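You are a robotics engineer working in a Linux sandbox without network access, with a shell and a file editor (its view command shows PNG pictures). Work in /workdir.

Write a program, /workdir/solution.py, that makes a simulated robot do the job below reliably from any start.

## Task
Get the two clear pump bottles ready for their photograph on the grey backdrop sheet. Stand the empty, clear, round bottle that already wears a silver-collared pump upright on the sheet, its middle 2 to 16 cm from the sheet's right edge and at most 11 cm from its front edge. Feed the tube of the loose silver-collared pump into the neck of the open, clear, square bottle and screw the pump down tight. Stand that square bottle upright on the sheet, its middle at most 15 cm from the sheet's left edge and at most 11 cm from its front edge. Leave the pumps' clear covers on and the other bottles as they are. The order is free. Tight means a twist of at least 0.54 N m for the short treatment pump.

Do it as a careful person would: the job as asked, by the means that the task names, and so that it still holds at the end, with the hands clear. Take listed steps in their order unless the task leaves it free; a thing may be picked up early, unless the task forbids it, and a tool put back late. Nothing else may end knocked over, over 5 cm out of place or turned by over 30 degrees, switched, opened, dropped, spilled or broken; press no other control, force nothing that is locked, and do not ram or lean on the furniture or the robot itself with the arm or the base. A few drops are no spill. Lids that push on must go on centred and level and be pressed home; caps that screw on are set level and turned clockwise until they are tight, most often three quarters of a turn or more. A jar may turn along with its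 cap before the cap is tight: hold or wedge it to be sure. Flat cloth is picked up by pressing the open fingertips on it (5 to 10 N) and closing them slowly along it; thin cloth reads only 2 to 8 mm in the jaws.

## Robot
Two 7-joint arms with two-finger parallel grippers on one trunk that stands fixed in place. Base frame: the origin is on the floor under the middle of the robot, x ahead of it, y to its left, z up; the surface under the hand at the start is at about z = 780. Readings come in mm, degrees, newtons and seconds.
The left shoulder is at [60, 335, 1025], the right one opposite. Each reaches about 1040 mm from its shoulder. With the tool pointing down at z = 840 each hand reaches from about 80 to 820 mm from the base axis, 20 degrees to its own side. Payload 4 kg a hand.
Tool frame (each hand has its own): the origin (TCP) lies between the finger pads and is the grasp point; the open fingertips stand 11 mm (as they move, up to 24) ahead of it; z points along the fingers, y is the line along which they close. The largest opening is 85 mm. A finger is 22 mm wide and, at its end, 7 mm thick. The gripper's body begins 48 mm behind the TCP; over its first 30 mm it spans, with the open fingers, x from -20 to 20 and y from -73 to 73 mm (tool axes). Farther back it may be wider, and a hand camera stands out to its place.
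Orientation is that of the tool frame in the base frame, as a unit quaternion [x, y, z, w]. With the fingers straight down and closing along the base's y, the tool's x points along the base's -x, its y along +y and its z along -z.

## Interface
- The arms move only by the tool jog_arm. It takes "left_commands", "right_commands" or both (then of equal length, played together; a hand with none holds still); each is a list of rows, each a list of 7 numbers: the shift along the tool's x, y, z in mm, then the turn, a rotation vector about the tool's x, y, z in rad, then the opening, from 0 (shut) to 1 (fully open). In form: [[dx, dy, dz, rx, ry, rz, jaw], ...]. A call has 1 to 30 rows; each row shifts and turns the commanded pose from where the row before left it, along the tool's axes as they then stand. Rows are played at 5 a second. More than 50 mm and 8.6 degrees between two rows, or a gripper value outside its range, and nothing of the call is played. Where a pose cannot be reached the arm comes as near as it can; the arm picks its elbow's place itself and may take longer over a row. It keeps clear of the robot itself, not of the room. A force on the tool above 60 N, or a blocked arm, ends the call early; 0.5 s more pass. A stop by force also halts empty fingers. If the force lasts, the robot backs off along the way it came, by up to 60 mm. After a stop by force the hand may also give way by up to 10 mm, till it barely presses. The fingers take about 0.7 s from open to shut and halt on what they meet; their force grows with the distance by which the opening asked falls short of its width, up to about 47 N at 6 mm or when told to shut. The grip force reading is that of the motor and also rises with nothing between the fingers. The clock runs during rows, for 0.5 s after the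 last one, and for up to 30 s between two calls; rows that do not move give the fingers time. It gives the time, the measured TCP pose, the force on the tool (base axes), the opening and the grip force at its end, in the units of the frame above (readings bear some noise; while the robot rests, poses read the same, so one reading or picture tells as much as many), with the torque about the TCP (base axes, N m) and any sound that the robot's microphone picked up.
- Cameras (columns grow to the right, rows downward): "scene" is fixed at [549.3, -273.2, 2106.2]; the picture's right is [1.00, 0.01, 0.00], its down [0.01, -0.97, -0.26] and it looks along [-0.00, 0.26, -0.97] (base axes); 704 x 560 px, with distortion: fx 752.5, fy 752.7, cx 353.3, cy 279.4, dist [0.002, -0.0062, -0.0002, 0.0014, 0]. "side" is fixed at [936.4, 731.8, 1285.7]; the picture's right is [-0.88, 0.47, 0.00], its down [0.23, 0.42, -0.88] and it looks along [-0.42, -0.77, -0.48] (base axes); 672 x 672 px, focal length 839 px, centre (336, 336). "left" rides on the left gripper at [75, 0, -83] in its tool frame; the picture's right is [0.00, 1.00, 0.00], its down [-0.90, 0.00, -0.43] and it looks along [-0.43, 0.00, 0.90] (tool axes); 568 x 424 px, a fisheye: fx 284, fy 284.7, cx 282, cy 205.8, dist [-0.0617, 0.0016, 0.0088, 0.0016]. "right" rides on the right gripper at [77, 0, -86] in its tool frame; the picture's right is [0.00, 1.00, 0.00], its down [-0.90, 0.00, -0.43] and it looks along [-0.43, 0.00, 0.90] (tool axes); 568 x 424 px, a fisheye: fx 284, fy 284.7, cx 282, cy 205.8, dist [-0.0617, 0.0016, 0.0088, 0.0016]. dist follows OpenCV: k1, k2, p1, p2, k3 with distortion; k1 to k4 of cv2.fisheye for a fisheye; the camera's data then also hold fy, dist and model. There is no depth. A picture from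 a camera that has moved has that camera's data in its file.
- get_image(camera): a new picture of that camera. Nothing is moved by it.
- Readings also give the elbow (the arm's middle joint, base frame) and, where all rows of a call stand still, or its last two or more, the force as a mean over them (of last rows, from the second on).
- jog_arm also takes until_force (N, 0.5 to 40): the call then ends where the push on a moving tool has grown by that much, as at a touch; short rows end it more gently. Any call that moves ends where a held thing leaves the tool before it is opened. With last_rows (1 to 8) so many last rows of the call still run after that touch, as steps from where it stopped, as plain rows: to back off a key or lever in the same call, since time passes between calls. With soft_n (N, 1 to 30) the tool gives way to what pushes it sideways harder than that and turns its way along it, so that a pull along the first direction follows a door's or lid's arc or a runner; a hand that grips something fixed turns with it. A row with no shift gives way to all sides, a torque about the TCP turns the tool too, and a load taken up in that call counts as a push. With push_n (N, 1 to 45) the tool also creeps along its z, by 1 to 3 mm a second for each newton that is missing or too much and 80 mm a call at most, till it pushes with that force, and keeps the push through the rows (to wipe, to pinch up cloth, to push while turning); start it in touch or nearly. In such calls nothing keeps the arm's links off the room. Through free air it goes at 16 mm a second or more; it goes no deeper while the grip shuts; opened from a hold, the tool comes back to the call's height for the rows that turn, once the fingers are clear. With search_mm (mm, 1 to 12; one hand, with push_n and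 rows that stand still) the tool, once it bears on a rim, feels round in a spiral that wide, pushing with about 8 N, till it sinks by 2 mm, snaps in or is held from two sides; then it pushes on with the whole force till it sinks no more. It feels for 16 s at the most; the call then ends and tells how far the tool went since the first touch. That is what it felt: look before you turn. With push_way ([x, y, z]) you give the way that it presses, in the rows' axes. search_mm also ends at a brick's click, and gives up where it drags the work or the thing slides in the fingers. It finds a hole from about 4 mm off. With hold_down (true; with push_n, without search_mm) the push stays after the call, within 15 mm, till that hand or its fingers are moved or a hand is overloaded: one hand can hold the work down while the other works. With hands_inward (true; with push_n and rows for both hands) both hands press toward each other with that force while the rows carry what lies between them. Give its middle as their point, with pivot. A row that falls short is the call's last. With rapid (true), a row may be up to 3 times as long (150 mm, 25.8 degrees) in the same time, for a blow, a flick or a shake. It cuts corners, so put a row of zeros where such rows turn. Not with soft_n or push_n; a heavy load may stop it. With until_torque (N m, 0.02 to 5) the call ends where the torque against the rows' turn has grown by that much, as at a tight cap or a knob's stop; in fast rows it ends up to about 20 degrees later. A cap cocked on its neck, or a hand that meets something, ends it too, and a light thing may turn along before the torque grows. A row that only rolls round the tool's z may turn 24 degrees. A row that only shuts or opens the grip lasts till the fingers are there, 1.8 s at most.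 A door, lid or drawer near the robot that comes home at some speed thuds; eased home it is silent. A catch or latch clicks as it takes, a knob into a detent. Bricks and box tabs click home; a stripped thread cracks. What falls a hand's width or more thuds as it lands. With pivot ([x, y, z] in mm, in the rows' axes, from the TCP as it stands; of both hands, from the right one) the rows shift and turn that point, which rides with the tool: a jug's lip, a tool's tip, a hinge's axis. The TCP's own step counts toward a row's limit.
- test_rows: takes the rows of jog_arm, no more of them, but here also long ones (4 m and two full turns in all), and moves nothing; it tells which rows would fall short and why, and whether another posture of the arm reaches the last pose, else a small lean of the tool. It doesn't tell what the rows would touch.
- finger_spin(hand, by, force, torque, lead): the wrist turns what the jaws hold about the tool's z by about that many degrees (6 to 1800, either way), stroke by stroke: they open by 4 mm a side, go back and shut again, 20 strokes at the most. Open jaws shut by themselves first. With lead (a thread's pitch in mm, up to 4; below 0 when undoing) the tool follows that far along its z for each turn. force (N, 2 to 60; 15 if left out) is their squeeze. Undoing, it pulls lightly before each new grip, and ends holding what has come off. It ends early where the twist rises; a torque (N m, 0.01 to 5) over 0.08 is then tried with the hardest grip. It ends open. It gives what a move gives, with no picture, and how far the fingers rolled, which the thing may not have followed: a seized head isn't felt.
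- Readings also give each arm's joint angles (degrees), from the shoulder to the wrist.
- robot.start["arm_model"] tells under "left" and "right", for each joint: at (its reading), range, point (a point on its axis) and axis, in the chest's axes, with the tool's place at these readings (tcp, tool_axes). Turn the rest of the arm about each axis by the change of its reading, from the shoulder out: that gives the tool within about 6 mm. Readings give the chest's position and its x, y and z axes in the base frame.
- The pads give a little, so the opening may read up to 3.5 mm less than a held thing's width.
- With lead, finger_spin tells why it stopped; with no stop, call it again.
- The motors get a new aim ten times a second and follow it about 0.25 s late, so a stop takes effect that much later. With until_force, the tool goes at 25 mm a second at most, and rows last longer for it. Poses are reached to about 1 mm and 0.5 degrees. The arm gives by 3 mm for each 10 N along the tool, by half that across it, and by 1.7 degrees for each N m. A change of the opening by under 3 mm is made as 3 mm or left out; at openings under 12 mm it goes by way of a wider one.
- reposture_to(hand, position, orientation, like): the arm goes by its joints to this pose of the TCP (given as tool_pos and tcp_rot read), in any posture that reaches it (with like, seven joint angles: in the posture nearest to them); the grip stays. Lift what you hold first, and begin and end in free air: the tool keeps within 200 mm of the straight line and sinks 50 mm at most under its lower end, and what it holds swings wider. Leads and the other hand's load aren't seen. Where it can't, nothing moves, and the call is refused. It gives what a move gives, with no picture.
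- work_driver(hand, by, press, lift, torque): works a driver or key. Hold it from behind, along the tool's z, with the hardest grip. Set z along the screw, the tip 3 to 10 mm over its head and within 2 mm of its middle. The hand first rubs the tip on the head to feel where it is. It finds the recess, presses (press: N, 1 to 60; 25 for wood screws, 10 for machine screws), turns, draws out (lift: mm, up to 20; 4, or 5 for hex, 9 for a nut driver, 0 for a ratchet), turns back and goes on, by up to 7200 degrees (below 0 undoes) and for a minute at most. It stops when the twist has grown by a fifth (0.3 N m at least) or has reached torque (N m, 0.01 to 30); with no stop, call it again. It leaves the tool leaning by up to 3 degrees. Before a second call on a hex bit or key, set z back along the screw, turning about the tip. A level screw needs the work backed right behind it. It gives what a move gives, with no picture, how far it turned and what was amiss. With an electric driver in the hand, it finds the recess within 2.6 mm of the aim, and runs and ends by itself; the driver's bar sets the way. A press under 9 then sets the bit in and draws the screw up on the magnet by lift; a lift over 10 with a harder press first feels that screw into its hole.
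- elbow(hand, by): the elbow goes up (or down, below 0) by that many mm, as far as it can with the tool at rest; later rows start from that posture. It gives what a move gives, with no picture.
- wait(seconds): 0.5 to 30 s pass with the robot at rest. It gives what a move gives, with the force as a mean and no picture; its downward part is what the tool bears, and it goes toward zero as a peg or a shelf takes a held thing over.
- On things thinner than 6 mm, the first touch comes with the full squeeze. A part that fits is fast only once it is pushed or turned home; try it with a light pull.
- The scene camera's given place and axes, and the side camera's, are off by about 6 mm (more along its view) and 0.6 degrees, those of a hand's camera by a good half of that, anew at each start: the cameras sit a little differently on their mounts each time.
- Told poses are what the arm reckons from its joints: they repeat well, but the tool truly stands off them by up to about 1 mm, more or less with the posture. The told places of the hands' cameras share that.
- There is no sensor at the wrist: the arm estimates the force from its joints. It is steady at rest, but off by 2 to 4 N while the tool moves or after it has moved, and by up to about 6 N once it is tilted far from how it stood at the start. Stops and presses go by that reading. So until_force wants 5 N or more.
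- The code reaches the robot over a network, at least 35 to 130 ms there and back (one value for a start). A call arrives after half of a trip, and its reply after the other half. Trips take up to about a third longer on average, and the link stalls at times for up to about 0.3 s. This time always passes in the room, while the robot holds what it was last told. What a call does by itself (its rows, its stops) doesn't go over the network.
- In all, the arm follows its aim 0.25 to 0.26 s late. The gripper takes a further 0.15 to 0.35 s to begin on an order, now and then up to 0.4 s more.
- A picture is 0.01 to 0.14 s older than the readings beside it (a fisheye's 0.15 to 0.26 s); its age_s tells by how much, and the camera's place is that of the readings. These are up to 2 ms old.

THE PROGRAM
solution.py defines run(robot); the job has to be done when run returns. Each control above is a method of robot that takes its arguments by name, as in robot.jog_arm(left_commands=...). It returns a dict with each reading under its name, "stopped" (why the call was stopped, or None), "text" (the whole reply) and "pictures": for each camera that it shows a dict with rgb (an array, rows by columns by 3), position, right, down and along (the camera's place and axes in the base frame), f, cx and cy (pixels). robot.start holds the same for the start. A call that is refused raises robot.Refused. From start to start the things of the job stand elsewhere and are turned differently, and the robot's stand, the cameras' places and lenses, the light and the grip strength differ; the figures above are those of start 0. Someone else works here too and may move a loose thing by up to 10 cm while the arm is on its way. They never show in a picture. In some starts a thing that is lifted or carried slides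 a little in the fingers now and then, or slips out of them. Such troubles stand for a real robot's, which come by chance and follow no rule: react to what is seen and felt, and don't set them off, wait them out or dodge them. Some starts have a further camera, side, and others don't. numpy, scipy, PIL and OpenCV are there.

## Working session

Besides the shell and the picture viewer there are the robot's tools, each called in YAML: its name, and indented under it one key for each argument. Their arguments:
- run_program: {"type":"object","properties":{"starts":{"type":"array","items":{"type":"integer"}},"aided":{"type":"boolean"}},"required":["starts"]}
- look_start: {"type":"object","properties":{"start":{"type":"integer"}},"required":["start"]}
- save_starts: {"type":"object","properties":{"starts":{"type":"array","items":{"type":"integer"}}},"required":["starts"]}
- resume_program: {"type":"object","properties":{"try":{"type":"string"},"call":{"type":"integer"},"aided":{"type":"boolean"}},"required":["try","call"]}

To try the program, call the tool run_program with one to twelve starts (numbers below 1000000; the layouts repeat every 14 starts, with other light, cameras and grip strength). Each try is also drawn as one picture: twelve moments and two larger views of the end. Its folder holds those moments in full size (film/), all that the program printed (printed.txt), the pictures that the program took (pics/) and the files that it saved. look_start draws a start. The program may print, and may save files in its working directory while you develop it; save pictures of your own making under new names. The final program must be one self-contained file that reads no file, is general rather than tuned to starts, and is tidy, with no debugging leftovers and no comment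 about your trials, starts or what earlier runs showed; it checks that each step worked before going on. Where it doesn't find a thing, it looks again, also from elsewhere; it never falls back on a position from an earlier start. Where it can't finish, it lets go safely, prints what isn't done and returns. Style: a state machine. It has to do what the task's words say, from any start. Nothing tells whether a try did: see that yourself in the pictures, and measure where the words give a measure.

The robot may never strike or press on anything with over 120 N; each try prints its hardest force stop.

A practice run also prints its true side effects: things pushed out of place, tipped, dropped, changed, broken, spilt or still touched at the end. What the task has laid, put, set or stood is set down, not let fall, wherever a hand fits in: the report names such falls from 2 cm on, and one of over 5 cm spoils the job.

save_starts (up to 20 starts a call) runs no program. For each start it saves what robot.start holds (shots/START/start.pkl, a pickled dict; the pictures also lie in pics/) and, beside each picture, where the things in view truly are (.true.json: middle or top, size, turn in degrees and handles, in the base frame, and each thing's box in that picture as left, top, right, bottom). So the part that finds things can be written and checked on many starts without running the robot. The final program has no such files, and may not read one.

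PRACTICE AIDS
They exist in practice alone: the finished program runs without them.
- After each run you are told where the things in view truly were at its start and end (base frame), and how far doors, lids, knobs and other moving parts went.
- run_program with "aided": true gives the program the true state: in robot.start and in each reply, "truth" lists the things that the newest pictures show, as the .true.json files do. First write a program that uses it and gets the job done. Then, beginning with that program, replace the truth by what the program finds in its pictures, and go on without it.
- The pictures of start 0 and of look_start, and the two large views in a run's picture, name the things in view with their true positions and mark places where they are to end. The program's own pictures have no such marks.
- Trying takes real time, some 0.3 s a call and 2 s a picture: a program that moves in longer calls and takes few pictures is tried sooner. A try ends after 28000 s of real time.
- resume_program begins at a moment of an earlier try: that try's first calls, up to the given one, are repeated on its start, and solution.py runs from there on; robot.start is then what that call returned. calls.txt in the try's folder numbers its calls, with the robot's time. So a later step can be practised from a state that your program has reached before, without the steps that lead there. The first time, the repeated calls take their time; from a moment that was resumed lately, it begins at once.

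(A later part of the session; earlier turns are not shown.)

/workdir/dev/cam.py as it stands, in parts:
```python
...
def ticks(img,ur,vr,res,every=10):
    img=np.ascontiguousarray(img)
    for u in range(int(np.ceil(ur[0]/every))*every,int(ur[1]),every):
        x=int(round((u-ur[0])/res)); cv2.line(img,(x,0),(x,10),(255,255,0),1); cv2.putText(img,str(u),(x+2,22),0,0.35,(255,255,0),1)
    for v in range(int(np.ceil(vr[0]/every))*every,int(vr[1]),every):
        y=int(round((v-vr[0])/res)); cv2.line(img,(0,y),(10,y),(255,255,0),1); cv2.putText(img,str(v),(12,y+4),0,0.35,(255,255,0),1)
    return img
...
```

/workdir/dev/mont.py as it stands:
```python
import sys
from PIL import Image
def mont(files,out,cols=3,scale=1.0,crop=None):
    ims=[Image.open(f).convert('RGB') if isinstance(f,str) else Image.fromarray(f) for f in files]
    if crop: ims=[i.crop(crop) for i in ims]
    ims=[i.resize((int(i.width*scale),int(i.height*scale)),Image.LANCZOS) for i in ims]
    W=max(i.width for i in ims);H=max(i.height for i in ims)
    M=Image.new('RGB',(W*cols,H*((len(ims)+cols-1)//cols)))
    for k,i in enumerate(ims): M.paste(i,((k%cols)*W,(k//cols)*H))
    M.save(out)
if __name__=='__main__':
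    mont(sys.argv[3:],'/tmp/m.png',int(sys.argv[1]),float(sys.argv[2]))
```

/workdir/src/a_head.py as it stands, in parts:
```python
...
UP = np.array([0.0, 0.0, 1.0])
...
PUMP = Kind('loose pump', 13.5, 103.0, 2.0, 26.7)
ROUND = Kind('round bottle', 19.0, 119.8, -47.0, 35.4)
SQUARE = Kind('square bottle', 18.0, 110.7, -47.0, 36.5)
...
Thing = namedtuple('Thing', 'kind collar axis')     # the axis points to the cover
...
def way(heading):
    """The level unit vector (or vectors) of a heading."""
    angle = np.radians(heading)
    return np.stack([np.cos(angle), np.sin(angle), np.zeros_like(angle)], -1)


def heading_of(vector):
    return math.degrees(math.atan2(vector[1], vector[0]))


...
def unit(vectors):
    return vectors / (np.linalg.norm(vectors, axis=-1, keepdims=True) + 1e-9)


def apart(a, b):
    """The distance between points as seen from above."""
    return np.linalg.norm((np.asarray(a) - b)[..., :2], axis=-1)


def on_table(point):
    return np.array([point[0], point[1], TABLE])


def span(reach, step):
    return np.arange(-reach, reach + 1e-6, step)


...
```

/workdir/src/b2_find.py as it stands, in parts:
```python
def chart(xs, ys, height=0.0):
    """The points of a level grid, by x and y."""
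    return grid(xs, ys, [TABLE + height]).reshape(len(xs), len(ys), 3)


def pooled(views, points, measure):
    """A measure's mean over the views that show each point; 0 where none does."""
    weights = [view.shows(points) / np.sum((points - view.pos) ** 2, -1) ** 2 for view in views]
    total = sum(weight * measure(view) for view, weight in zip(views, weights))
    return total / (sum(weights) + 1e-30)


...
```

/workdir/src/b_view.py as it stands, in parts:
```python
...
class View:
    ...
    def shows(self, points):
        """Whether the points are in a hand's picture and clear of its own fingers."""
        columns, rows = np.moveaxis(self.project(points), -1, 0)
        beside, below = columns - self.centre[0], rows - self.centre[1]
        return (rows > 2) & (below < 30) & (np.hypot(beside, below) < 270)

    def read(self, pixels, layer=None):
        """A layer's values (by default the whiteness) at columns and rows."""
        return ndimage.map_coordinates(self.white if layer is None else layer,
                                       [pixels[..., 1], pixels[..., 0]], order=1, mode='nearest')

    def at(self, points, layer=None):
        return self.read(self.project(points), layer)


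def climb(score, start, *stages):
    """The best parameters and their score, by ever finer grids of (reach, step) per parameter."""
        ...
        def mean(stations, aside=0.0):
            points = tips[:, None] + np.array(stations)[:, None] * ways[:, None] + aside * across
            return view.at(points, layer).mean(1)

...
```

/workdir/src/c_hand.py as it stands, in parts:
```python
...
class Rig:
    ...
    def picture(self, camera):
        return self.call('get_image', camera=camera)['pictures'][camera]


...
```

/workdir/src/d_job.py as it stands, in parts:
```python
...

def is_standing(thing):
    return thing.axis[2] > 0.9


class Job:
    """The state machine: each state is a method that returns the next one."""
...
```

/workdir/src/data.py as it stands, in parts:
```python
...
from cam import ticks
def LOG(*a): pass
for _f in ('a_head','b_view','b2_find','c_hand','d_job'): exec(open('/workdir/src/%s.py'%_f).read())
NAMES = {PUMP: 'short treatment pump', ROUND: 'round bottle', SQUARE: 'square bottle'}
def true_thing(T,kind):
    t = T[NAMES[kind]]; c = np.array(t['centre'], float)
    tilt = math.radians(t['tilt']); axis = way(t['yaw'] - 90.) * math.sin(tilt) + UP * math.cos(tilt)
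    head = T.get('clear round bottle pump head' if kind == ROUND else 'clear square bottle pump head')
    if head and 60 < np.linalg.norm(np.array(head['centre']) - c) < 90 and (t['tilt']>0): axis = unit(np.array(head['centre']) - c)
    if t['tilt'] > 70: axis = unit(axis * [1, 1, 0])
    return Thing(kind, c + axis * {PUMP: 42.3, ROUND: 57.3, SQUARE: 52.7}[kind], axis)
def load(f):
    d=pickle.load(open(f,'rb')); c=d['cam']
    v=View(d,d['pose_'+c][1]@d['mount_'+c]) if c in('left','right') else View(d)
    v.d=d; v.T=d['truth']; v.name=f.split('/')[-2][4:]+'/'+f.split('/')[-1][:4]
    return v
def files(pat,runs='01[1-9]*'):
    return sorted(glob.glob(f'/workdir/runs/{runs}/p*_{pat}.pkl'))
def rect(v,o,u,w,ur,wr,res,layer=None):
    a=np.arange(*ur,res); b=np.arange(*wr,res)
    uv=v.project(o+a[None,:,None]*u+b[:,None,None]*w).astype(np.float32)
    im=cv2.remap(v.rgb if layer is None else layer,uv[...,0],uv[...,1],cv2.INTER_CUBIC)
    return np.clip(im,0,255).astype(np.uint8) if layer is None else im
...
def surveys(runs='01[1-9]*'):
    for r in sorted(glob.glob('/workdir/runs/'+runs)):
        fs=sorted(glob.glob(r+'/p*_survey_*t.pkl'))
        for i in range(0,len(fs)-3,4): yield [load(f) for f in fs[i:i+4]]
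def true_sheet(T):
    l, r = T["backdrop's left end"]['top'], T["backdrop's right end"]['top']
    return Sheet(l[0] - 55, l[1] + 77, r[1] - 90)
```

```bash
cd /workdir/src; cat > /tmp/v3.py <<'E'
exec(open('/workdir/src/data.py').read())
ims=[]
def strip(v,th):
    ac=unit(np.cross(th.axis,th.collar-v.pos))
    return ticks(rect(v,th.collar,th.axis,ac,(-135,55),(-32,32),0.5),(-135,55),(-32,32),0.5,20)
for r in ['012_start5','013_start13','013_start9']:
    S=list(surveys(r))
    for kind,vs in ((PUMP,S[0][::2]),(ROUND,S[0][::2]),(ROUND,S[2][::2]),(SQUARE,S[-1][::2]),(ROUND,S[-1][::2])):
        for v in vs: ims.append(strip(v,true_thing(S[0][-1].T if vs[0] is S[0][0] else vs[-1].T,kind)))
    for pat,kind in (('fetch_pump_right',PUMP),('move_lying_right',ROUND),('stand_lying_right',ROUND)):
        for f in files(pat,r)[:2]:
            v=load(f); ims.append(strip(v,true_thing(v.T,kind)))
    ims.append(ims[-1]*0)
mont(ims,'/tmp/m.png',cols=4)
E
python3 /tmp/v3.py
```

```text
(no output)
```

View /tmp/m.png

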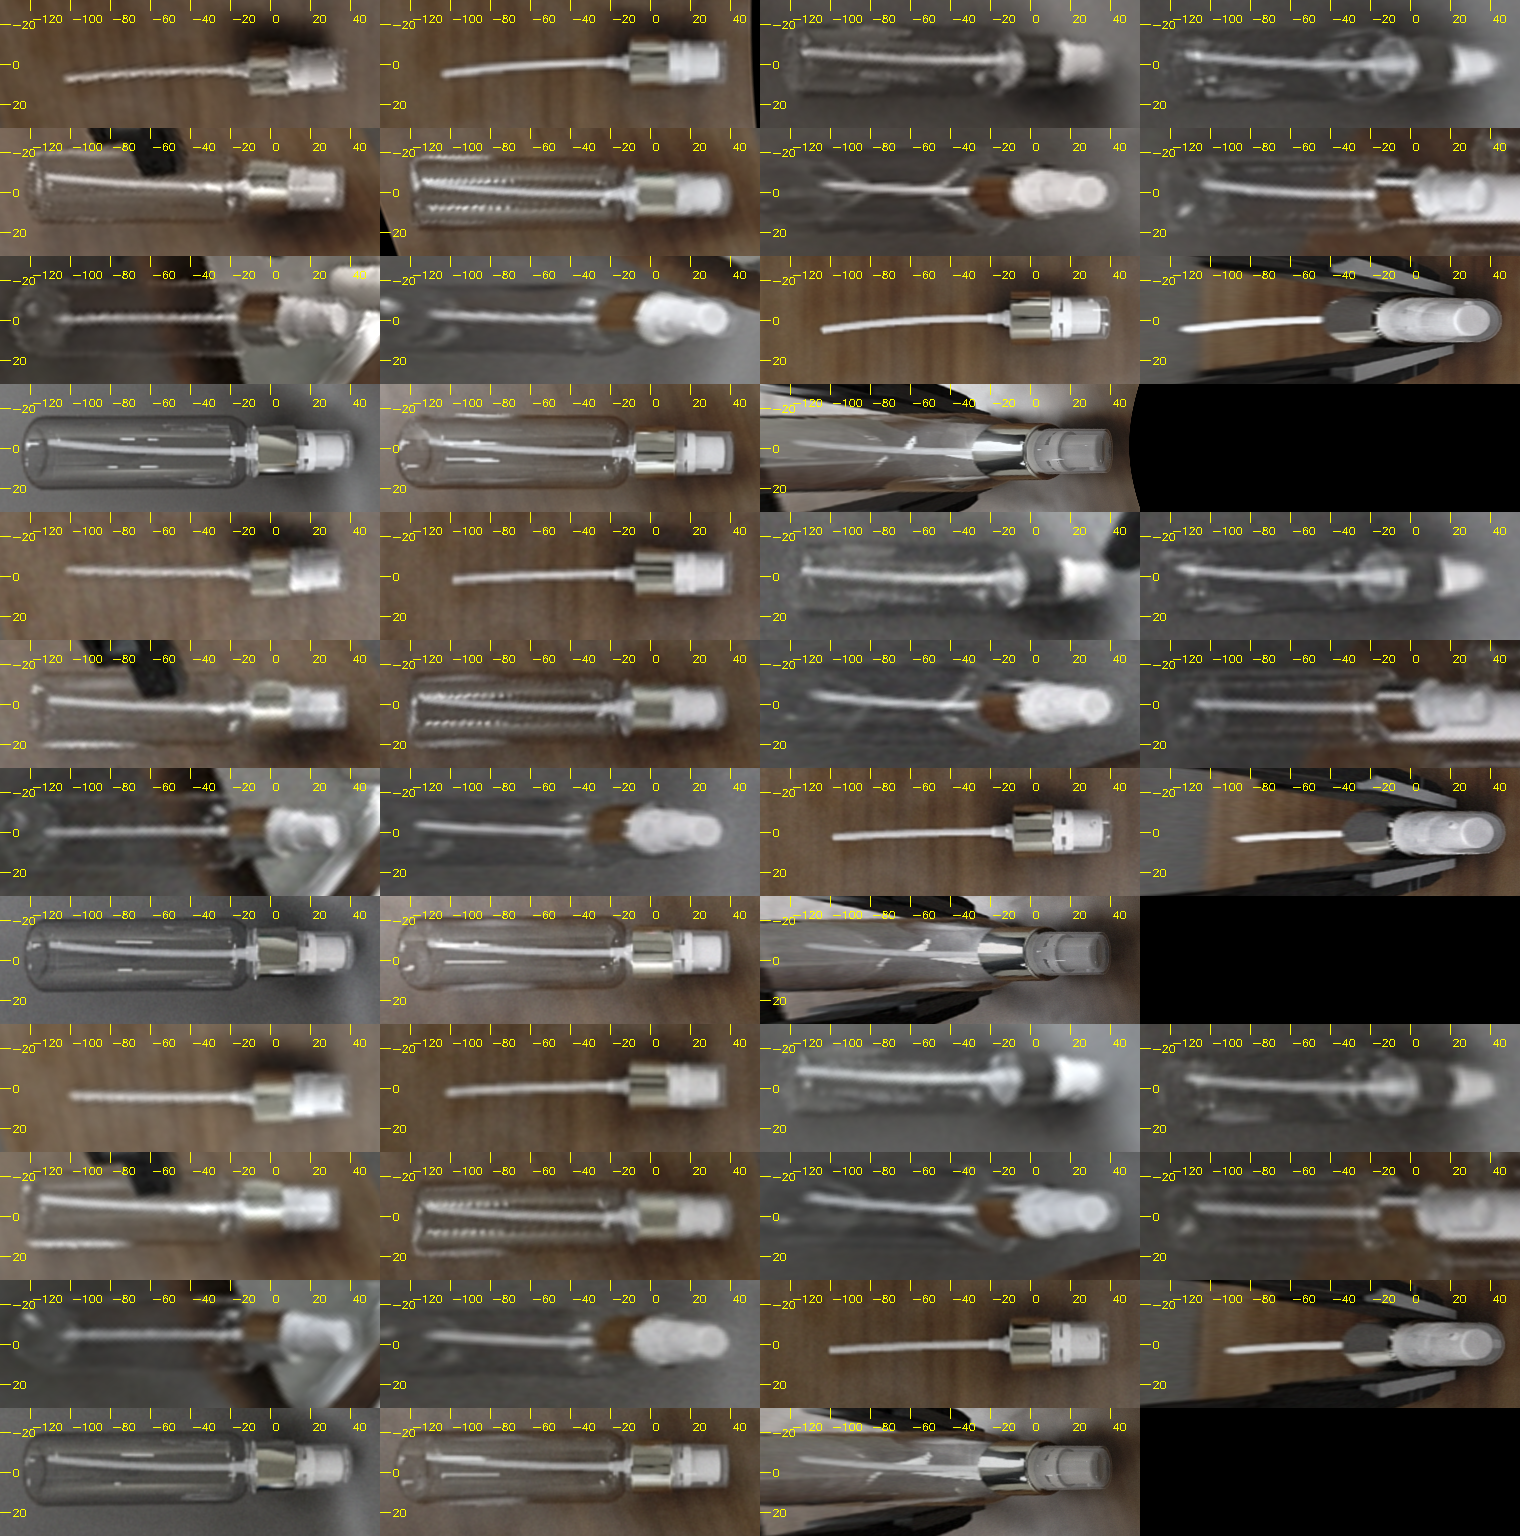

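```bash
cd /workdir/src; cat > b3_pump.py <<'E'


class Profile:
    """How pumps at trial places look in one view. A point on them is told by how far it lies along
    the axis from the collar, aside from the axis, and nearer to the camera than the axis."""

    def __init__(self, view, collars, axes):
        self.view, self.collars = view, collars
        sight = view.pos - collars
        across = unit(np.cross(axes, sight))
        self.frames = np.stack([axes, across, np.cross(across, axes)], 1)
        self.range = np.median(np.sum(sight * self.frames[:, 2], 1))        # from the axis
        self.lead = np.median(np.sum(sight * axes, 1))                      # along the axis
        self.pixel = math.hypot(self.range, self.lead) / view.focal[0]      # in mm

    def white(self, along, aside=0.0, near=0.0):
        local = np.stack(np.broadcast_arrays(along, aside, near), -1)
        points = self.collars[:, None] + local.reshape(-1, 3) @ self.frames
        return self.view.at(points).reshape(-1, *local.shape[:-1])

    def head(self):
        """How much whiter the head is than what lies beside it."""
        along = np.array([[19.0], [24.0], [29.0]])
        flanks = self.white(along, np.array([-17.0, 17.0])).mean(1)
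        return self.white(along, np.array([-4.0, 4.0])).mean((1, 2)) - 0.5 * (flanks.max(1) + flanks.min(1))

    def tube(self):
        """How plainly a light line, which may be bent, runs on from the collar."""
        along = -np.arange(38.0, 97.0, 5.3).reshape(4, 3, 1)
        rows = self.white(along, span(12, 1.5)).mean(2)
        ridge = rows[..., 3:-3] - np.maximum(rows[..., :-6], rows[..., 6:])
        ridge -= 0.012 * np.abs(span(7.5, 1.5)) * np.array([[3.0], [2.0], [1.0], [0.5]])
        return np.tanh(ridge.max(2) / 0.25).mean(1)

    def sides(self, along, radius, blur):
        """The steps in whiteness into a cylinder over both its sides."""
        aside = np.array([-1.0, 1.0]) * radius / math.sqrt(1 - min(radius / self.range, 0.8) ** 2)
        inward = -np.sign(aside) * blur * self.pixel
        along = np.array(along)[:, None]
        steps = self.white(along, aside + inward) - self.white(along, aside - inward)
        return np.tanh(steps / 0.25).reshape(len(steps), -1)

    def rim(self, along, radius, blur):
        """The steps in whiteness toward the cover over a circle's near half (radius < 0: far half)."""
        angle = span(1.0, 0.25)
        aside, near = radius * np.sin(angle), radius * np.cos(angle)
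        step = blur * self.pixel * math.hypot(self.range, self.lead - along) / self.range
        return np.tanh((self.white(along + step, aside, near) - self.white(along - step, aside, near)) / 0.25)

    def outline(self, kind, blur):
        """How well the edges of the pump, and of its round bottle, fit the picture."""
        score = (self.sides(np.linspace(23, 33, 5), 7.7, blur).mean(1)
                 + self.sides(np.linspace(12, 19, 5), 9.9, blur).mean(1)
                 + self.sides(np.linspace(-24, -48, 7), 1.8, min(blur, 1.8 / self.pixel)).mean(1)
                 - self.rim(34.3, -7.7 if self.lead > 34 else 7.7, blur).mean(1)
                 + 0.7 * self.rim(10.3, 9.9 if self.lead > 10 else 13.2, blur).mean(1)
                 + 0.7 * np.abs(self.sides(np.linspace(-8, 8, 5), 13.2, blur)).mean(1)
                 + 0.7 * np.abs(self.rim(-10.0, 13.2, blur)).mean(1))
        if kind == ROUND:
            score += 2 * np.abs(self.sides(np.linspace(-30, -108, 14), 18.8, blur)).mean(1)
        return score


def likeness(views, collars, axes):
    """How much pumps at these places look like one, from 0 to 1."""
    def measure(view):
        profile = Profile(view, collars, axes)
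        return np.sqrt(np.clip(profile.head() / 0.7, 0, 1) * np.maximum(profile.tube(), 0))

    shown = np.array([view.shows(collars + 25 * axes) & view.shows(collars - 70 * axes) for view in views])
    return (shown * [measure(view) for view in views]).sum(0) / np.maximum(shown.sum(0), 1)


def white_spots(views, xs, ys, height, count):
    """The places at a height that look most like a pump's head."""
    points = chart(xs, ys, height)

    def spot(view):
        white = view.at(points)
        return cv2.GaussianBlur(white, (0, 0), 2) - cv2.GaussianBlur(white, (0, 0), 7)

    spots = pooled(views, points, spot)
    peaks = (spots == ndimage.maximum_filter(spots, 5)) & (spots > 0.08)
    return points[peaks][np.argsort(-spots[peaks])[:count]]


def find_pumps(views, xs, ys, lying=True, standing=True):
    """Pumps, loose or on bottles, within a region: (likeness, collar, axis), the likeliest first."""
    found = []
    for head in white_spots(views, xs, ys, 16.0, 40) if lying else ():
        def score(trials):
            axes = way(trials[:, 2])
            return likeness(views, head + trials * [1, 1, 0] - 24 * axes, axes)
        best, like = climb(score, np.zeros(3), [(0, 1), (0, 1), (180, 4)], [(6, 3), (6, 3), (4, 2)])
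        found.append((like, head + best * [1, 1, 0] - 24 * way(best[2]), way(best[2])))
    for head in white_spots(views, xs, ys, 138.0, 20) if standing else ():
        def score(collars):
            return likeness(views, collars, np.broadcast_to(UP, collars.shape))
        best, like = climb(score, head - 23 * UP, [(8, 2), (8, 2), (4, 4)])
        found.append((like, best, UP))
    distinct = []
    for like, collar, axis in sorted(found, key=lambda find: -find[0]):
        if like > 0.2 and all(apart(collar, other[1]) > 30 for other in distinct):
            distinct.append((like, collar, axis))
    return distinct
E
sed -i "s/'b2_find',/'b2_find','b3_pump',/" data.py
cat > /tmp/t2.py <<'E'
exec(open('/workdir/src/data.py').read())
for vs in surveys():
    T=vs[-1].T; sh=true_sheet(T); t=time.time()
    F=find_pumps(vs,np.arange(360,sh.front+210,2.5),np.arange(sh.right-30,sh.left+30,2.5))
    tr={k:true_thing(T,k) for k in ((SQUARE,ROUND) if vs[0].d['screwed'] else (PUMP,ROUND))}
    out=[]
    for like,c,a in F[:4]:
        k=min(tr,key=lambda k:np.linalg.norm(tr[k].collar-c)); e=c-tr[k].collar
        if np.linalg.norm(e)<15: out.append('%s%s %.2f %s %.0f'%(k.name[0],'S' if a[2] else 'L',like,np.round(e).astype(int),math.degrees(math.acos(min(1,a@tr[k].axis)))))
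        else: out.append('X%s %.2f %s'%('S' if a[2] else 'L',like,np.round(c[:2]).astype(int)))
    print(vs[0].name,' | '.join(out),'%.1fs'%(time.time()-t))
E
python3 /tmp/t2.py
```

```text
start1/p001 lL 0.99 [3 4 3] 2 | rL 0.96 [ 5  3 -3] 1 | XL 0.79 [783 -77] | XL 0.65 [743  30] 1.8s
start1/p023 sS 0.97 [-2  0  4] 0 | rL 0.94 [ 8  3 -3] 1 | XL 0.75 [782 -77] | XL 0.69 [741  95] 1.7s
start1/p028 sS 0.97 [-4 -2  8] 0 | rL 0.95 [ 5  3 -3] 1 | XL 0.79 [783 -77] | XL 0.65 [739  92] 1.7s
start1/p033 sS 0.97 [-4 -2  8] 0 | rL 0.95 [ 6  2 -3] 3 | XL 0.78 [782 -76] | XL 0.65 [741  95] 1.6s
start1/p038 sS 0.96 [-6 -5  8] 0 | rL 0.96 [ 5  3 -3] 1 | XL 0.77 [785 -79] | XL 0.68 [740  95] 1.6s
start1/p043 sS 0.97 [-6 -4  8] 0 | rL 0.96 [ 5  3 -3] 1 | XL 0.78 [782 -79] | XL 0.67 [741  95] 1.5s
start2/p001 lL 0.99 [ 0 -1  2] 2 | rL 0.95 [ 6  1 -3] 1 | XL 0.81 [782 -79] | XL 0.70 [739  92] 1.7s
start2/p021 sS 0.98 [-8 -8  8] 0 | rL 0.95 [ 5  0 -3] 1 | XL 0.80 [782 -79] | XL 0.73 [739  92] 1.5s
start2/p026 sS 0.98 [-8 -8  8] 0 | rL 0.96 [ 3  0 -3] 1 | XL 0.79 [782 -79] | XL 0.69 [739  92] 1.8s
start2/p031 sS 0.97 [-8 -8  8] 0 | rL 0.95 [ 5  0 -3] 1 | XL 0.78 [782 -79] | XL 0.73 [739  95] 1.7s
start2/p036 sS 0.98 [-8 -8  8] 0 | rL 0.95 [ 6  1 -3] 1 | XL 0.80 [782 -79] | XL 0.71 [739  92] 1.7s
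start2/p041 sS 0.98 [-8 -6  8] 0 | rL 0.96 [ 5  0 -3] 1 | XL 0.79 [782 -79] | XL 0.72 [739  95] 1.8s
start4/p001 lL 0.99 [0 2 3] 0 | rL 0.93 [ 3  0 -3] 1 | XL 0.78 [830 -78] | XS 0.77 [ 516 -162] 2.0s
start4/p021 rL 0.93 [ 2  0 -3] 1 | sS 0.85 [-4 -5  0] 0 | XL 0.78 [832 -78] | XL 0.72 [789  89] 1.8s
start4/p026 rL 0.94 [ 3  0 -3] 1 | sS 0.86 [ 0 -1  0] 0 | XL 0.79 [830 -79] | XL 0.70 [790  92] 1.8s
start4/p031 rL 0.93 [ 3  0 -3] 1 | XL 0.80 [832 -79] | XL 0.74 [789  89] | XS 0.69 [753 211] 1.9s
start4/p036 rL 0.94 [ 3  0 -3] 1 | XL 0.78 [832 -79] | XS 0.77 [756 211] | XL 0.70 [790  89] 1.9s
start4/p041 rL 0.93 [ 5  0 -3] 1 | XL 0.78 [832 -79] | XL 0.71 [789  86] | XS 0.71 [753 210] 1.9s
start4/p001 lL 0.99 [-3  2  3] 0 | rL 0.93 [ 3  0 -3] 1 | XS 0.78 [ 518 -162] | XL 0.77 [830 -79] 2.0s
start4/p021 rL 0.94 [ 3  0 -3] 1 | XL 0.79 [830 -79] | XS 0.74 [753 210] | XL 0.72 [789  92] 2.0s
start4/p027 rL 0.98 [ 3  4 -2] 2 | XL 0.89 [ 574 -164] | sS 0.87 [-2 -4  0] 0 | XL 0.69 [ 537 -179] 1.9s
start4/p036 rS 0.85 [-4 -2 -9] 0 | XL 0.73 [790  92] | XS 0.67 [753 208] | XL 0.67 [791  34] 1.9s
start5/p001 lL 0.99 [3 1 3] 2 | rL 0.88 [ 5 -1 -3] 3 | XL 0.81 [ 782 -132] | XL 0.78 [743  40] 1.8s
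start5/p021 sS 0.99 [-2 -4  7] 0 | rL 0.92 [ 5 -2 -3] 1 | XL 0.79 [ 782 -132] | XL 0.79 [739  37] 1.8s
start5/p027 sS 0.99 [-5 -4  7] 0 | rL 0.97 [ 9  2 -2] 2 | XS 0.93 [ 510 -178] | XL 0.89 [ 569 -166] 1.8s
start5/p036 sS 0.99 [-5 -4  7] 0 | rS 0.86 [-2 -4 -1] 0 | XL 0.83 [739  40] | XS 0.69 [724 196] 2.0s
start10/p001 lL 0.99 [0 1 3] 2 | rL 0.97 [ 5  0 -3] 1 | XL 0.71 [744  95] | XL 0.64 [745  30] 1.8s
start11/p001 lL 0.99 [0 6 2] 2 | rL 0.94 [ 5  3 -3] 1 | XL 0.78 [782 -76] | XL 0.66 [742  86] 1.9s
start11/p021 sS 0.98 [1 1 4] 0 | rL 0.96 [ 5  3 -3] 1 | XL 0.77 [782 -76] | XL 0.64 [741  95] 1.9s
start11/p027 sS 0.98 [1 1 0] 0 | rL 0.98 [ 8  6 -2] 0 | XS 0.96 [ 502 -180] | XL 0.89 [ 569 -159] 1.7s
start11/p036 sS 0.97 [-5 -4  8] 0 | rS 0.87 [-4  0 -1] 0 | XL 0.65 [741  95] | XL 0.56 [746  36] 1.7s
start12/p001 XS 0.96 [ 468 -208] | rL 0.96 [ 5 -2 -3] 1 | XL 0.77 [691  43] | XL 0.68 [ 685 -142] 1.7s
start12/p017 rL 0.96 [ 2 -2 -3] 1 | XL 0.76 [692  43] | XL 0.67 [ 685 -141] | lS 0.58 [ -2   2 -12] 17 1.8s
start12/p023 rL 0.96 [ 2 -2 -3] 1 | XL 0.76 [691  40] | XL 0.68 [ 685 -142] | lS 0.60 [ -2   4 -12] 16 1.8s
start13/p001 lL 0.98 [-3  2  2] 2 | rL 0.94 [ 0  0 -3] 1 | XL 0.82 [782 -79] | XL 0.70 [740  92] 1.9s
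start13/p021 sS 0.99 [-6 -4  8] 0 | rL 0.94 [ 3  2 -3] 3 | XL 0.80 [782 -79] | XL 0.69 [741  95] 1.8s
start13/p027 sS 0.99 [-6 -6  8] 0 | rL 0.98 [ 7  8 -2] 2 | XS 0.94 [ 500 -181] | XL 0.89 [ 566 -164] 1.2s
start13/p036 sS 0.98 [-8 -6  8] 0 | rS 0.83 [-5  0 -1] 0 | XL 0.71 [742  95] | XL 0.69 [741  36] 1.4s
start14/p001 lL 0.99 [0 2 3] 2 | rL 0.96 [ 6  2 -3] 3 | XL 0.81 [785 -30] | XL 0.78 [742  85] 1.6s
start14/p021 sS 0.98 [-4 -3  8] 0 | rL 0.96 [ 2  0 -3] 1 | XL 0.81 [742  79] | XL 0.80 [782 -29] 1.5s
start14/p027 sS 0.98 [-4 -5  8] 0 | rL 0.96 [ 4  1 -2] 0 | XS 0.86 [ 510 -176] | XL 0.76 [742  83] 1.4s
start14/p036 sS 0.98 [-2 -2  4] 0 | XL 0.81 [742  79] | rS 0.74 [-2 -3 -5] 0 | XL 0.66 [737 142] 1.1s
start6/p001 lL 1.00 [0 6 3] 4 | rL 0.96 [ 5  3 -3] 1 | XL 0.84 [ 835 -129] | XL 0.82 [791  39] 1.5s
start7/p001 lL 0.98 [0 2 2] 0 | rL 0.96 [ 5  0 -3] 1 | XL 0.79 [785 -79] | XL 0.69 [742  92] 1.9s
start7/p021 sS 0.97 [-8 -8  8] 0 | rL 0.96 [ 5  0 -3] 1 | XL 0.79 [782 -79] | XL 0.69 [741  92] 2.2s
start7/p027 sS 0.98 [-6 -6  8] 0 | rL 0.98 [ 2  1 -2] 2 | XS 0.94 [ 500 -184] | XL 0.67 [742  86] 2.2s
start7/p036 sS 0.98 [-6 -6  8] 0 | rS 0.87 [-1 -2 -1] 0 | XL 0.70 [740  92] | XL 0.64 [743  31] 2.2s
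start9/p001 lL 0.99 [-3 -2  2] 0 | rL 0.81 [ 2 -2 -3] 1 | XL 0.72 [785 -82] | XL 0.68 [741  81] 2.1s
start9/p021 sS 0.97 [-3 -6  8] 0 | rL 0.79 [ 2 -2 -3] 1 | XL 0.71 [782 -85] | XL 0.68 [744  91] 1.9s
start9/p027 sS 0.97 [-6 -8  4] 0 | rL 0.95 [ 4 -3 -2] 0 | XS 0.95 [ 506 -179] | XL 0.78 [ 561 -164] 2.1s
start9/p036 sS 0.97 [-3 -6  8] 0 | rS 0.83 [-8 -1 -1] 0 | XL 0.67 [744  91] | XL 0.66 [743  30] 2.2s
```

```bash
cd /workdir/src; cat > /tmp/t3.py <<'E'
exec(open('/workdir/src/data.py').read())
def fit1(view,kind,c,a):
    if a[2]>0.5:
        f=lambda blur:(lambda t: Profile(view,c+t,np.broadcast_to(UP,t.shape)).outline(kind,blur))
        b,s=climb(f(1.5),np.zeros(3),[(8,2),(8,2),(4,4)])
        b,s=climb(f(1.0),b,[(1.5,.75),(1.5,.75),(2,2)])
        return s,c+b,a
    h=heading_of(a)
    def f(blur):
        def g(t):
            return Profile(view,c+t*[1,1,0],way(h+t[:,2])).outline(kind,blur)
        return g
    b,s=climb(f(1.5),np.zeros(3),[(8,2),(8,2),(4,2)])
    b,s=climb(f(1.0),b,[(1.5,.75),(1.5,.75),(2,1)])
    return s,c+b*[1,1,0],way(h+b[2])
for i,vs in enumerate(surveys('01[23]*')):
    T=vs[-1].T; sh=true_sheet(T); t=time.time()
    F=find_pumps(vs,np.arange(360,sh.front+210,2.5),np.arange(sh.right-30,sh.left+30,2.5))
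    tr={k:true_thing(T,k) for k in ((SQUARE,ROUND) if vs[0].d['screwed'] else (PUMP,ROUND))}
    out=[]
    for like,c,a in F[:5]:
        k=min(tr,key=lambda k:np.linalg.norm(tr[k].collar-c)); e=c-tr[k].collar
        sc=' '.join('%.1f'%fit1(v,PUMP,c,a)[0] if v.shows(c+25*a) and v.shows(c-50*a) else ' - ' for v in vs)
        out.append('%s%s %.2f [%s]'%(k.name[0] if np.linalg.norm(e)<15 else 'X','S' if a[2] else 'L',like,sc))
    print(vs[0].name,' '.join(out))
E
python3 /tmp/t3.py
```

```text
start4/p001 lL 0.99 [5.3  -  5.1  - ] rL 0.93 [ -  4.5  -  4.0] XS 0.78 [ -   -  2.9  - ] XL 0.77 [ -  3.7  -  3.6] XL 0.73 [2.1 2.3 2.8 2.8]
start4/p021 rL 0.94 [ -  4.5  -  4.0] XL 0.79 [ -  3.6  -  3.5] XS 0.74 [ -  4.8  -  4.0] XL 0.72 [2.3 2.1 2.8 2.8] XL 0.66 [2.9 3.0 3.5 3.3]
start4/p027 rL 0.98 [4.8  -  4.8  - ] XL 0.89 [3.5  -  3.3  - ] sS 0.87 [ -  4.9  -  4.1] XL 0.69 [3.1  -  3.4  - ] XL 0.69 [2.1 2.1 2.7 2.8]
start4/p036 rS 0.85 [ -  4.9  -  4.3] XL 0.73 [2.4 2.4 2.6 2.7] XS 0.67 [ -  4.9  -  4.0] XL 0.67 [3.1 3.0 3.5 3.2] XL 0.56 [2.2 2.5  -  1.4]
start5/p001 lL 0.99 [5.1  -  5.2  - ] rL 0.88 [ -  4.9  -  4.5] XL 0.81 [3.9 4.0 3.4 3.5] XL 0.78 [2.2 2.3 2.5 2.4] XL 0.61 [2.2  -  2.2  - ]
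start5/p021 sS 0.99 [4.9 5.0 4.1 4.1] rL 0.92 [ -  5.0  -  4.4] XL 0.79 [3.8 4.0 3.5 3.5] XL 0.79 [2.0 2.1 2.2 2.2] XL 0.57 [2.7 2.7 2.4 2.4]
start5/p027 sS 0.99 [4.8 4.9 4.1 4.0] rL 0.97 [5.0  -  4.9  - ] XS 0.93 [ -   -  1.6  - ] XL 0.89 [3.1  -  3.4  - ] XL 0.79 [2.2 2.1 2.2 2.5]
start5/p036 sS 0.99 [4.9 4.7 4.0 4.1] rS 0.86 [4.4 4.5 4.4 4.3] XL 0.83 [2.2 2.2 2.5 2.5] XS 0.69 [ -  1.3 2.3 2.6] XL 0.65 [1.5 1.7 1.7 1.8]
start10/p001 lL 0.99 [5.0  -  5.0  - ] rL 0.97 [ -  5.1  -  4.6] XL 0.71 [2.3 2.2 3.0 2.9] XL 0.64 [3.1 3.1 3.5 3.5] XL 0.58 [2.5 2.6 2.2 2.4]
start11/p001 lL 0.99 [4.7  -  5.0  - ] rL 0.94 [ -  4.9  -  4.4] XL 0.78 [3.6 3.5 3.8 3.7] XL 0.66 [2.6 2.5 2.2 2.0] XL 0.61 [3.1 3.0 3.6 3.5]
start11/p021 sS 0.98 [4.7 4.8 3.8 3.7] rL 0.96 [ -  4.8  -  4.5] XL 0.77 [3.4 3.5 3.9 3.8] XL 0.64 [2.5 2.4 2.8 2.9] XS 0.58 [ -  1.5 2.2 2.4]
start11/p027 sS 0.98 [4.6 4.9 3.8 3.7] rL 0.98 [4.6  -  4.9  - ] XS 0.96 [ -   -  2.1  - ] XL 0.89 [3.2  -  3.3  - ] XL 0.63 [2.5 2.5 2.9 2.9]
start11/p036 sS 0.97 [4.7 4.8 3.8 3.8] rS 0.87 [4.4 4.3 4.5 4.5] XL 0.65 [2.4 2.4 2.8 2.9] XL 0.56 [3.2 3.1 3.4 3.5] XS 0.51 [ -  1.2 2.4 2.4]
start12/p001 XS 0.96 [ -   -  3.3  - ] rL 0.96 [4.5 4.3 4.9 4.7] XL 0.77 [2.5 2.4 2.5 2.5] XL 0.68 [2.1 2.0 3.2 2.9] XL 0.41 [2.8 2.9 2.9 2.9]
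start12/p017 rL 0.96 [4.2 4.1 4.8 4.7] XL 0.76 [2.4 2.5 2.5 2.5] XL 0.67 [2.1 2.0 2.9 3.2] lS 0.58 [3.1  -  3.4  - ] XL 0.58 [1.5 1.5 1.2 1.3]
start12/p023 rL 0.96 [4.5 4.4 4.7 4.7] XL 0.76 [2.3 2.4 2.5 2.5] XL 0.68 [1.9 2.0 3.0 3.1] lS 0.60 [2.9  -  3.5  - ] XL 0.47 [0.7  -  3.0  - ]
start13/p001 lL 0.98 [4.9  -  5.3  - ] rL 0.94 [4.9 4.8 4.4 4.4] XL 0.82 [3.5 3.7 3.6 3.8] XL 0.70 [2.1 2.4 2.7 2.7] XL 0.70 [2.8 2.7 3.3 3.4]
start13/p021 sS 0.99 [4.9 4.9 3.7 3.8] rL 0.94 [5.0 4.8  -  4.3] XL 0.80 [3.7 3.6 3.6 3.8] XL 0.69 [2.2 2.4 2.9 2.7] XL 0.69 [2.8 2.8 3.4 3.4]
start13/p027 sS 0.99 [4.8 4.8 3.9 3.8] rL 0.98 [4.7  -  5.0  - ] XS 0.94 [ -   -  1.9  - ] XL 0.89 [3.1  -  3.5  - ] XL 0.69 [2.4 2.3 2.8 2.8]
start13/p036 sS 0.98 [4.7 4.8 3.6 3.7] rS 0.83 [4.3 4.3 4.6 4.5] XL 0.71 [2.3 2.3 3.0 2.8] XL 0.69 [2.8 2.7 3.3 3.4] XS 0.48 [ -  2.0 2.0 2.0]
start14/p001 lL 0.99 [4.6  -  5.2  - ] rL 0.96 [ -  4.8  -  4.3] XL 0.81 [3.5 3.6 3.6 3.6] XL 0.78 [2.3 2.5 3.3 3.3] XL 0.61 [2.2 2.2 2.8 2.7]
start14/p021 sS 0.98 [4.6 4.5 3.5 3.6] rL 0.96 [ -  4.7  -  4.3] XL 0.81 [2.5 2.6 3.3 3.2] XL 0.80 [3.4 3.4 3.8 3.7] XS 0.68 [ -  0.9 2.5 2.7]
start14/p027 sS 0.98 [4.7 4.5 3.6 3.4] rL 0.96 [4.4  -  4.7  - ] XS 0.86 [ -   -  2.1  - ] XL 0.76 [2.5 2.3 3.4 3.4] XS 0.61 [ -  1.2 2.6 2.7]
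start14/p036 sS 0.98 [4.6 4.5 3.7 3.5] XL 0.81 [2.5 2.4 3.4 3.3] rS 0.74 [3.6 3.7 4.5 4.5] XL 0.66 [2.1 2.2 2.7 2.5] XS 0.50 [ -  0.9  -  2.6]
start6/p001 lL 1.00 [5.3  -  5.3  - ] rL 0.96 [ -  4.9  -  4.5] XL 0.84 [ -  3.7  -  4.0] XL 0.82 [2.1 2.1 2.3 2.3] XS 0.73 [ -   -  2.9  - ]
start7/p001 lL 0.98 [4.6  -  5.2  - ] rL 0.96 [ -  4.7  -  4.6] XL 0.79 [3.7 3.7 3.7 3.9] XL 0.69 [2.4 2.4 2.7 2.7] XL 0.63 [3.0 3.0 3.1 3.0]
start7/p021 sS 0.97 [4.7 4.8 3.7 3.7] rL 0.96 [ -  4.6 4.5 4.5] XL 0.79 [3.6 3.7 3.9 3.9] XL 0.69 [2.6 2.4 2.7 2.8] XL 0.55 [3.1 3.1 3.4 3.3]
start7/p027 sS 0.98 [4.7 4.8 3.8 3.7] rL 0.98 [4.5  -  5.0  - ] XS 0.94 [ -   -  2.1  - ] XL 0.67 [2.4 2.4 2.5 2.8] XL 0.62 [3.1 3.2 3.0 3.0]
start7/p036 sS 0.98 [4.8 4.7 3.7 3.7] rS 0.87 [4.2 4.1 4.7 4.6] XL 0.70 [2.3 2.5 2.7 2.7] XL 0.64 [3.0 3.1 3.2 3.1] XL 0.49 [2.4 2.5 0.8 0.8]
start9/p001 lL 0.99 [5.0  -  5.2  - ] rL 0.81 [ -  4.7  -  4.3] XL 0.72 [3.4 3.1 3.5 3.5] XL 0.68 [2.4 2.3 1.9 2.1] XL 0.60 [2.2 2.5 3.1 3.2]
start9/p021 sS 0.97 [4.6 4.5 3.7 3.6] rL 0.79 [ -  4.6 4.3 4.3] XL 0.71 [3.5 3.5 3.4 3.7] XL 0.68 [2.3 2.3 2.9 3.0] XS 0.59 [ -  1.4 2.5 2.4]
start9/p027 sS 0.97 [4.6 4.6 3.7 3.6] rL 0.95 [4.7  -  4.8  - ] XS 0.95 [ -   -  2.1  - ] XL 0.78 [2.5  -  2.5  - ] XL 0.64 [2.4 2.4 2.8 3.0]
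start9/p036 sS 0.97 [ -  4.7 3.6 3.7] rS 0.83 [4.3 4.1 4.5 4.5] XL 0.67 [2.4 2.4 2.9 2.9] XL 0.66 [3.1 3.0 3.2 3.2] XS 0.62 [ -  1.6 2.5 2.5]
```

```bash
cd /workdir/src; python3 - <<'E'
s=open('b3_pump.py').read()
s=s[:s.index("def find_pumps(")]+'''def at_rest(kind, collar, axis):
    """The thing with its collar as high as it is when it lies or stands on the table."""
    return Thing(kind, on_table(collar) + (kind.length if axis[2] > 0.5 else kind.radius) * UP, axis)


def fit_resting(view, thing):
    """The place near that of a thing on the table where its outline fits best: (score, thing)."""
    def places(trials):
        turns = Rotation.from_euler('z', trials[:, 2], degrees=True)
        return thing.collar + trials * [1, 1, 0], turns.apply(thing.axis)

    def score(blur):
        return lambda trials: Profile(view, *places(trials)).outline(thing.kind, blur)

    turn = 0 if is_standing(thing) else 1
    pixel = Profile(view, thing.collar[None], thing.axis[None]).pixel
    rough, _ = climb(score(2 / pixel), np.zeros(3), [(10, 2), (10, 2), (6 * turn, 2)])
    best, fit = climb(score(1.1), rough, [(1.8, 0.6), (1.8, 0.6), (2 * turn, 0.7)])
    return fit, Thing(thing.kind, *(value[0] for value in places(best[None])))


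def showing(views, thing):
    """The views that show the thing, the nearest first."""
    ends = thing.collar + np.outer([25, -50], thing.axis)
    return sorted((view for view in views if view.shows(ends).all()),
                  key=lambda view: apart(view.pos, thing.collar))


def find_pumps(views, xs, ys, kind, lying=True, standing=True):
    """Whatever wears a pump within a region, taken to be of a kind; the plainest first."""
    guesses = []
    for head in white_spots(views, xs, ys, kind.radius, 40) if lying else ():
        def score(trials):
            axes = way(trials[:, 2])
            return likeness(views, head + trials * [1, 1, 0] - 24 * axes, axes)
        best, like = climb(score, np.zeros(3), [(0, 1), (0, 1), (180, 4)], [(6, 3), (6, 3), (4, 2)])
        guesses.append((like, Thing(kind, head + best * [1, 1, 0] - 24 * way(best[2]), way(best[2]))))
    for head in white_spots(views, xs, ys, kind.length + 23, 20) if standing else ():
        def score(collars):
            return likeness(views, collars, np.broadcast_to(UP, collars.shape))
        best, like = climb(score, head - 23 * UP, [(8, 2), (8, 2), (0, 1)])
        guesses.append((like, Thing(kind, best, UP)))
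    fits = []
    for like, guess in sorted(guesses, key=lambda guess: -guess[0])[:16]:
        if like > 0.4 and showing(views, guess):
            fit, thing = max((fit_resting(view, guess._replace(kind=PUMP)) for view in showing(views, guess)),
                             key=lambda fit: fit[0])
            fits.append((fit + 2 * like, thing._replace(kind=kind)))
    found = []
    for score, thing in sorted(fits, key=lambda fit: -fit[0]):
        if score > 5.0 and not any(overlap(thing, other) for other in found):
            found.append(thing)
            LOG('   found', round(score, 2), np.round(thing.collar), np.round(thing.axis, 2))
            SCORES.append(score)
    return found


def overlap(one, other):
    spines = [thing.collar + np.outer(np.linspace(30, -90, 9), thing.axis) for thing in (one, other)]
    return np.linalg.norm(spines[0][:, None] - spines[1], axis=2).min() < 15


def walls(views, thing):
    """How much more is to be seen round a pump's tube than farther out, as of a bottle."""
    view = showing(views, thing)[0]
    white = Profile(view, thing.collar[None], thing.axis[None]).white(
        -np.arange(16.0, 124.0, 2.0).reshape(9, 6, 1), span(34, 1))[0].mean(1)
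    bend = np.tanh(np.abs(white[:, :-4] + white[:, 4:] - 2 * white[:, 2:-2]) / 0.15).mean(0)
    aside = np.abs(span(32, 1))
    return bend[(aside > 12) & (aside < 22)].mean() - bend[aside > 24].mean()
'''
open('b3_pump.py','w').write(s)
s=open('d_job.py').read()
s=s.replace('''def is_standing(thing):
    return thing.axis[2] > 0.9


''','')
open('d_job.py','w').write(s)
s=open('a_head.py').read()
s=s.replace('''def span(''','''def is_standing(thing):
    return thing.axis[2] > 0.9


def span(''')
open('a_head.py','w').write(s)
E
sed -i "s/^def LOG(\*a): pass/def LOG(*a): pass\nSCORES=[]/" data.py
cat > /tmp/t2.py <<'E'
exec(open('/workdir/src/data.py').read())
for vs in surveys(sys.argv[1]):
    T=vs[-1].T; sh=true_sheet(T); t=time.time(); SCORES.clear()
    F=find_pumps(vs,np.arange(360,sh.front+210,2.5),np.arange(sh.right-30,sh.left+30,2.5),ROUND)
    tr={k:true_thing(T,k) for k in ((SQUARE,ROUND) if vs[0].d['screwed'] else (PUMP,ROUND))}
    out=[]
    for like,th in zip(SCORES,F[:4]):
        _,c,a=th
        k=min(tr,key=lambda k:np.linalg.norm(tr[k].collar-c)); e=c-tr[k].collar
        if np.linalg.norm(e)<20: out.append('%s%s %.1f %s %.0f w%.2f'%(k.name[0],'S' if a[2] else 'L',like,np.round(e[:2]).astype(int),math.degrees(math.acos(min(1,a@tr[k].axis))),walls(vs,th)))
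        else: out.append('X%s %.1f %s'%('S' if a[2] else 'L',like,np.round(c[:2]).astype(int)))
    print(vs[0].name,' | '.join(out),'%.1fs'%(time.time()-t))
E
python3 /tmp/t2.py '01[23]*'
```

```text
start4/p001 lL 7.3 [-2  7] 1 w0.12 | rL 6.5 [-4  2] 1 w0.15 2.2s
start4/p021 rL 6.4 [-4  2] 1 w0.15 | sS 6.2 [-13  -3] 0 w0.17 | XL 5.1 [799  25] 2.3s
start4/p027 rL 6.9 [-2 -1] 1 w0.45 | sS 6.6 [-15  -3] 0 w0.20 2.6s
start4/p036 rS 6.6 [-5  4] 0 w0.14 | sS 6.3 [-14  -3] 0 w0.16 | XL 5.0 [799  25] 2.5s
start5/p001 lL 7.2 [0 0] 1 w-0.01 | rL 6.9 [ 1 -3] 1 w0.15 2.2s
start5/p021 sS 7.1 [-12  -4] 0 w0.20 | rL 7.0 [ 1 -4] 1 w0.18 2.0s
start5/p027 rL 7.1 [ 0 -3] 0 w0.41 | sS 7.0 [-13  -4] 0 w0.22 1.8s
start5/p036 sS 7.1 [-13  -3] 0 w0.24 | rS 6.3 [ 0 -5] 0 w0.14 2.6s
start10/p001 rL 7.1 [2 3] 1 w0.21 | lL 7.1 [ 0 -2] 1 w-0.01 2.5s
start11/p001 lL 7.1 [2 1] 0 w0.00 | rL 6.8 [-4  5] 1 w0.18 2.7s
start11/p021 sS 7.0 [-12  -2] 0 w0.16 | rL 6.8 [-4  5] 0 w0.18 2.3s
start11/p027 sS 7.0 [-11  -2] 0 w0.16 | rL 7.0 [0 1] 0 w0.43 1.8s
start11/p036 sS 6.9 [-11  -2] 0 w0.16 | rS 6.4 [-2  0] 0 w0.21 2.3s
start12/p001 rL 6.9 [ 1 -2] 0 w0.34 | XS 5.3 [ 473 -205] | XL 5.2 [ 482 -222] 2.5s
start12/p017 rL 6.8 [ 1 -2] 0 w0.39 3.0s
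start12/p023 rL 6.8 [ 0 -2] 0 w0.40 2.7s
start13/p001 lL 7.3 [-3  0] 1 w-0.00 | rL 6.9 [0 1] 0 w0.25 2.2s
start13/p021 rL 7.0 [-1  2] 0 w0.27 | sS 6.9 [-11  -3] 0 w0.16 2.1s
start13/p027 rL 7.1 [-3  1] 0 w0.45 | sS 6.9 [-9 -2] 0 w0.17 2.5s
start13/p036 sS 6.9 [-10  -2] 0 w0.16 | rS 6.4 [-6  0] 0 w0.20 | XL 5.0 [749  29] 2.5s
start14/p001 lL 7.2 [-2 -3] 1 w0.00 | rL 6.8 [2 1] 0 w0.24 | XL 5.0 [749  77] 1.8s
start14/p021 sS 6.7 [-7 -5] 0 w0.26 | rL 6.7 [1 1] 0 w0.25 | XL 5.1 [747  74] 2.2s
start14/p027 sS 6.8 [-7 -4] 0 w0.18 | rL 6.7 [-2 -2] 0 w0.45 | XL 5.1 [748  76] 1.9s
start14/p036 sS 6.7 [-10  -6] 0 w0.23 | rS 6.1 [-6 -1] 0 w0.27 | XL 5.3 [747  75] 1.8s
start6/p001 lL 7.3 [2 7] 1 w0.07 | rL 6.9 [2 1] 1 w0.21 2.0s
start7/p001 lL 7.3 [1 0] 1 w0.02 | rL 6.7 [1 1] 0 w0.23 2.5s
start7/p021 sS 6.9 [-11  -4] 0 w0.12 | rL 6.7 [0 2] 0 w0.19 2.8s
start7/p027 rL 7.1 [ 0 -1] 1 w0.44 | sS 6.9 [-11  -3] 0 w0.10 2.4s
start7/p036 sS 6.9 [-12  -4] 0 w0.14 | rS 6.5 [-2 -1] 0 w0.23 3.3s
start9/p001 lL 7.3 [1 1] 1 w-0.01 | rL 6.6 [-1 -5] 0 w0.10 2.7s
start9/p021 sS 6.7 [-10  -7] 0 w0.17 | rL 6.4 [ 0 -6] 0 w0.09 3.0s
start9/p027 rL 6.9 [0 0] 0 w0.43 | sS 6.7 [-11  -7] 0 w0.19 2.4s
start9/p036 sS 6.8 [-11  -7] 0 w0.16 | rS 6.3 [-4 -1] 0 w0.17 2.7s
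```

```bash
cd /workdir/src; cat > /tmp/v3.py <<'E'
exec(open('/workdir/src/data.py').read())
ims=[]
def strip(v,th):
    ac=unit(np.cross(th.axis,th.collar-v.pos))
    return ticks(rect(v,th.collar,th.axis,ac,(-135,55),(-42,42),0.5),(-135,55),(-42,42),0.5,20)
for r in ['012_start4','013_start6','013_start9','013_start12']:
    vs=next(surveys(r))
    for kind in (PUMP,ROUND):
        for v in vs: ims.append(strip(v,true_thing(vs[-1].T,kind)))
mont(ims,'/tmp/m.png',cols=4)
E
python3 /tmp/v3.py
```

```text
(no output)
```

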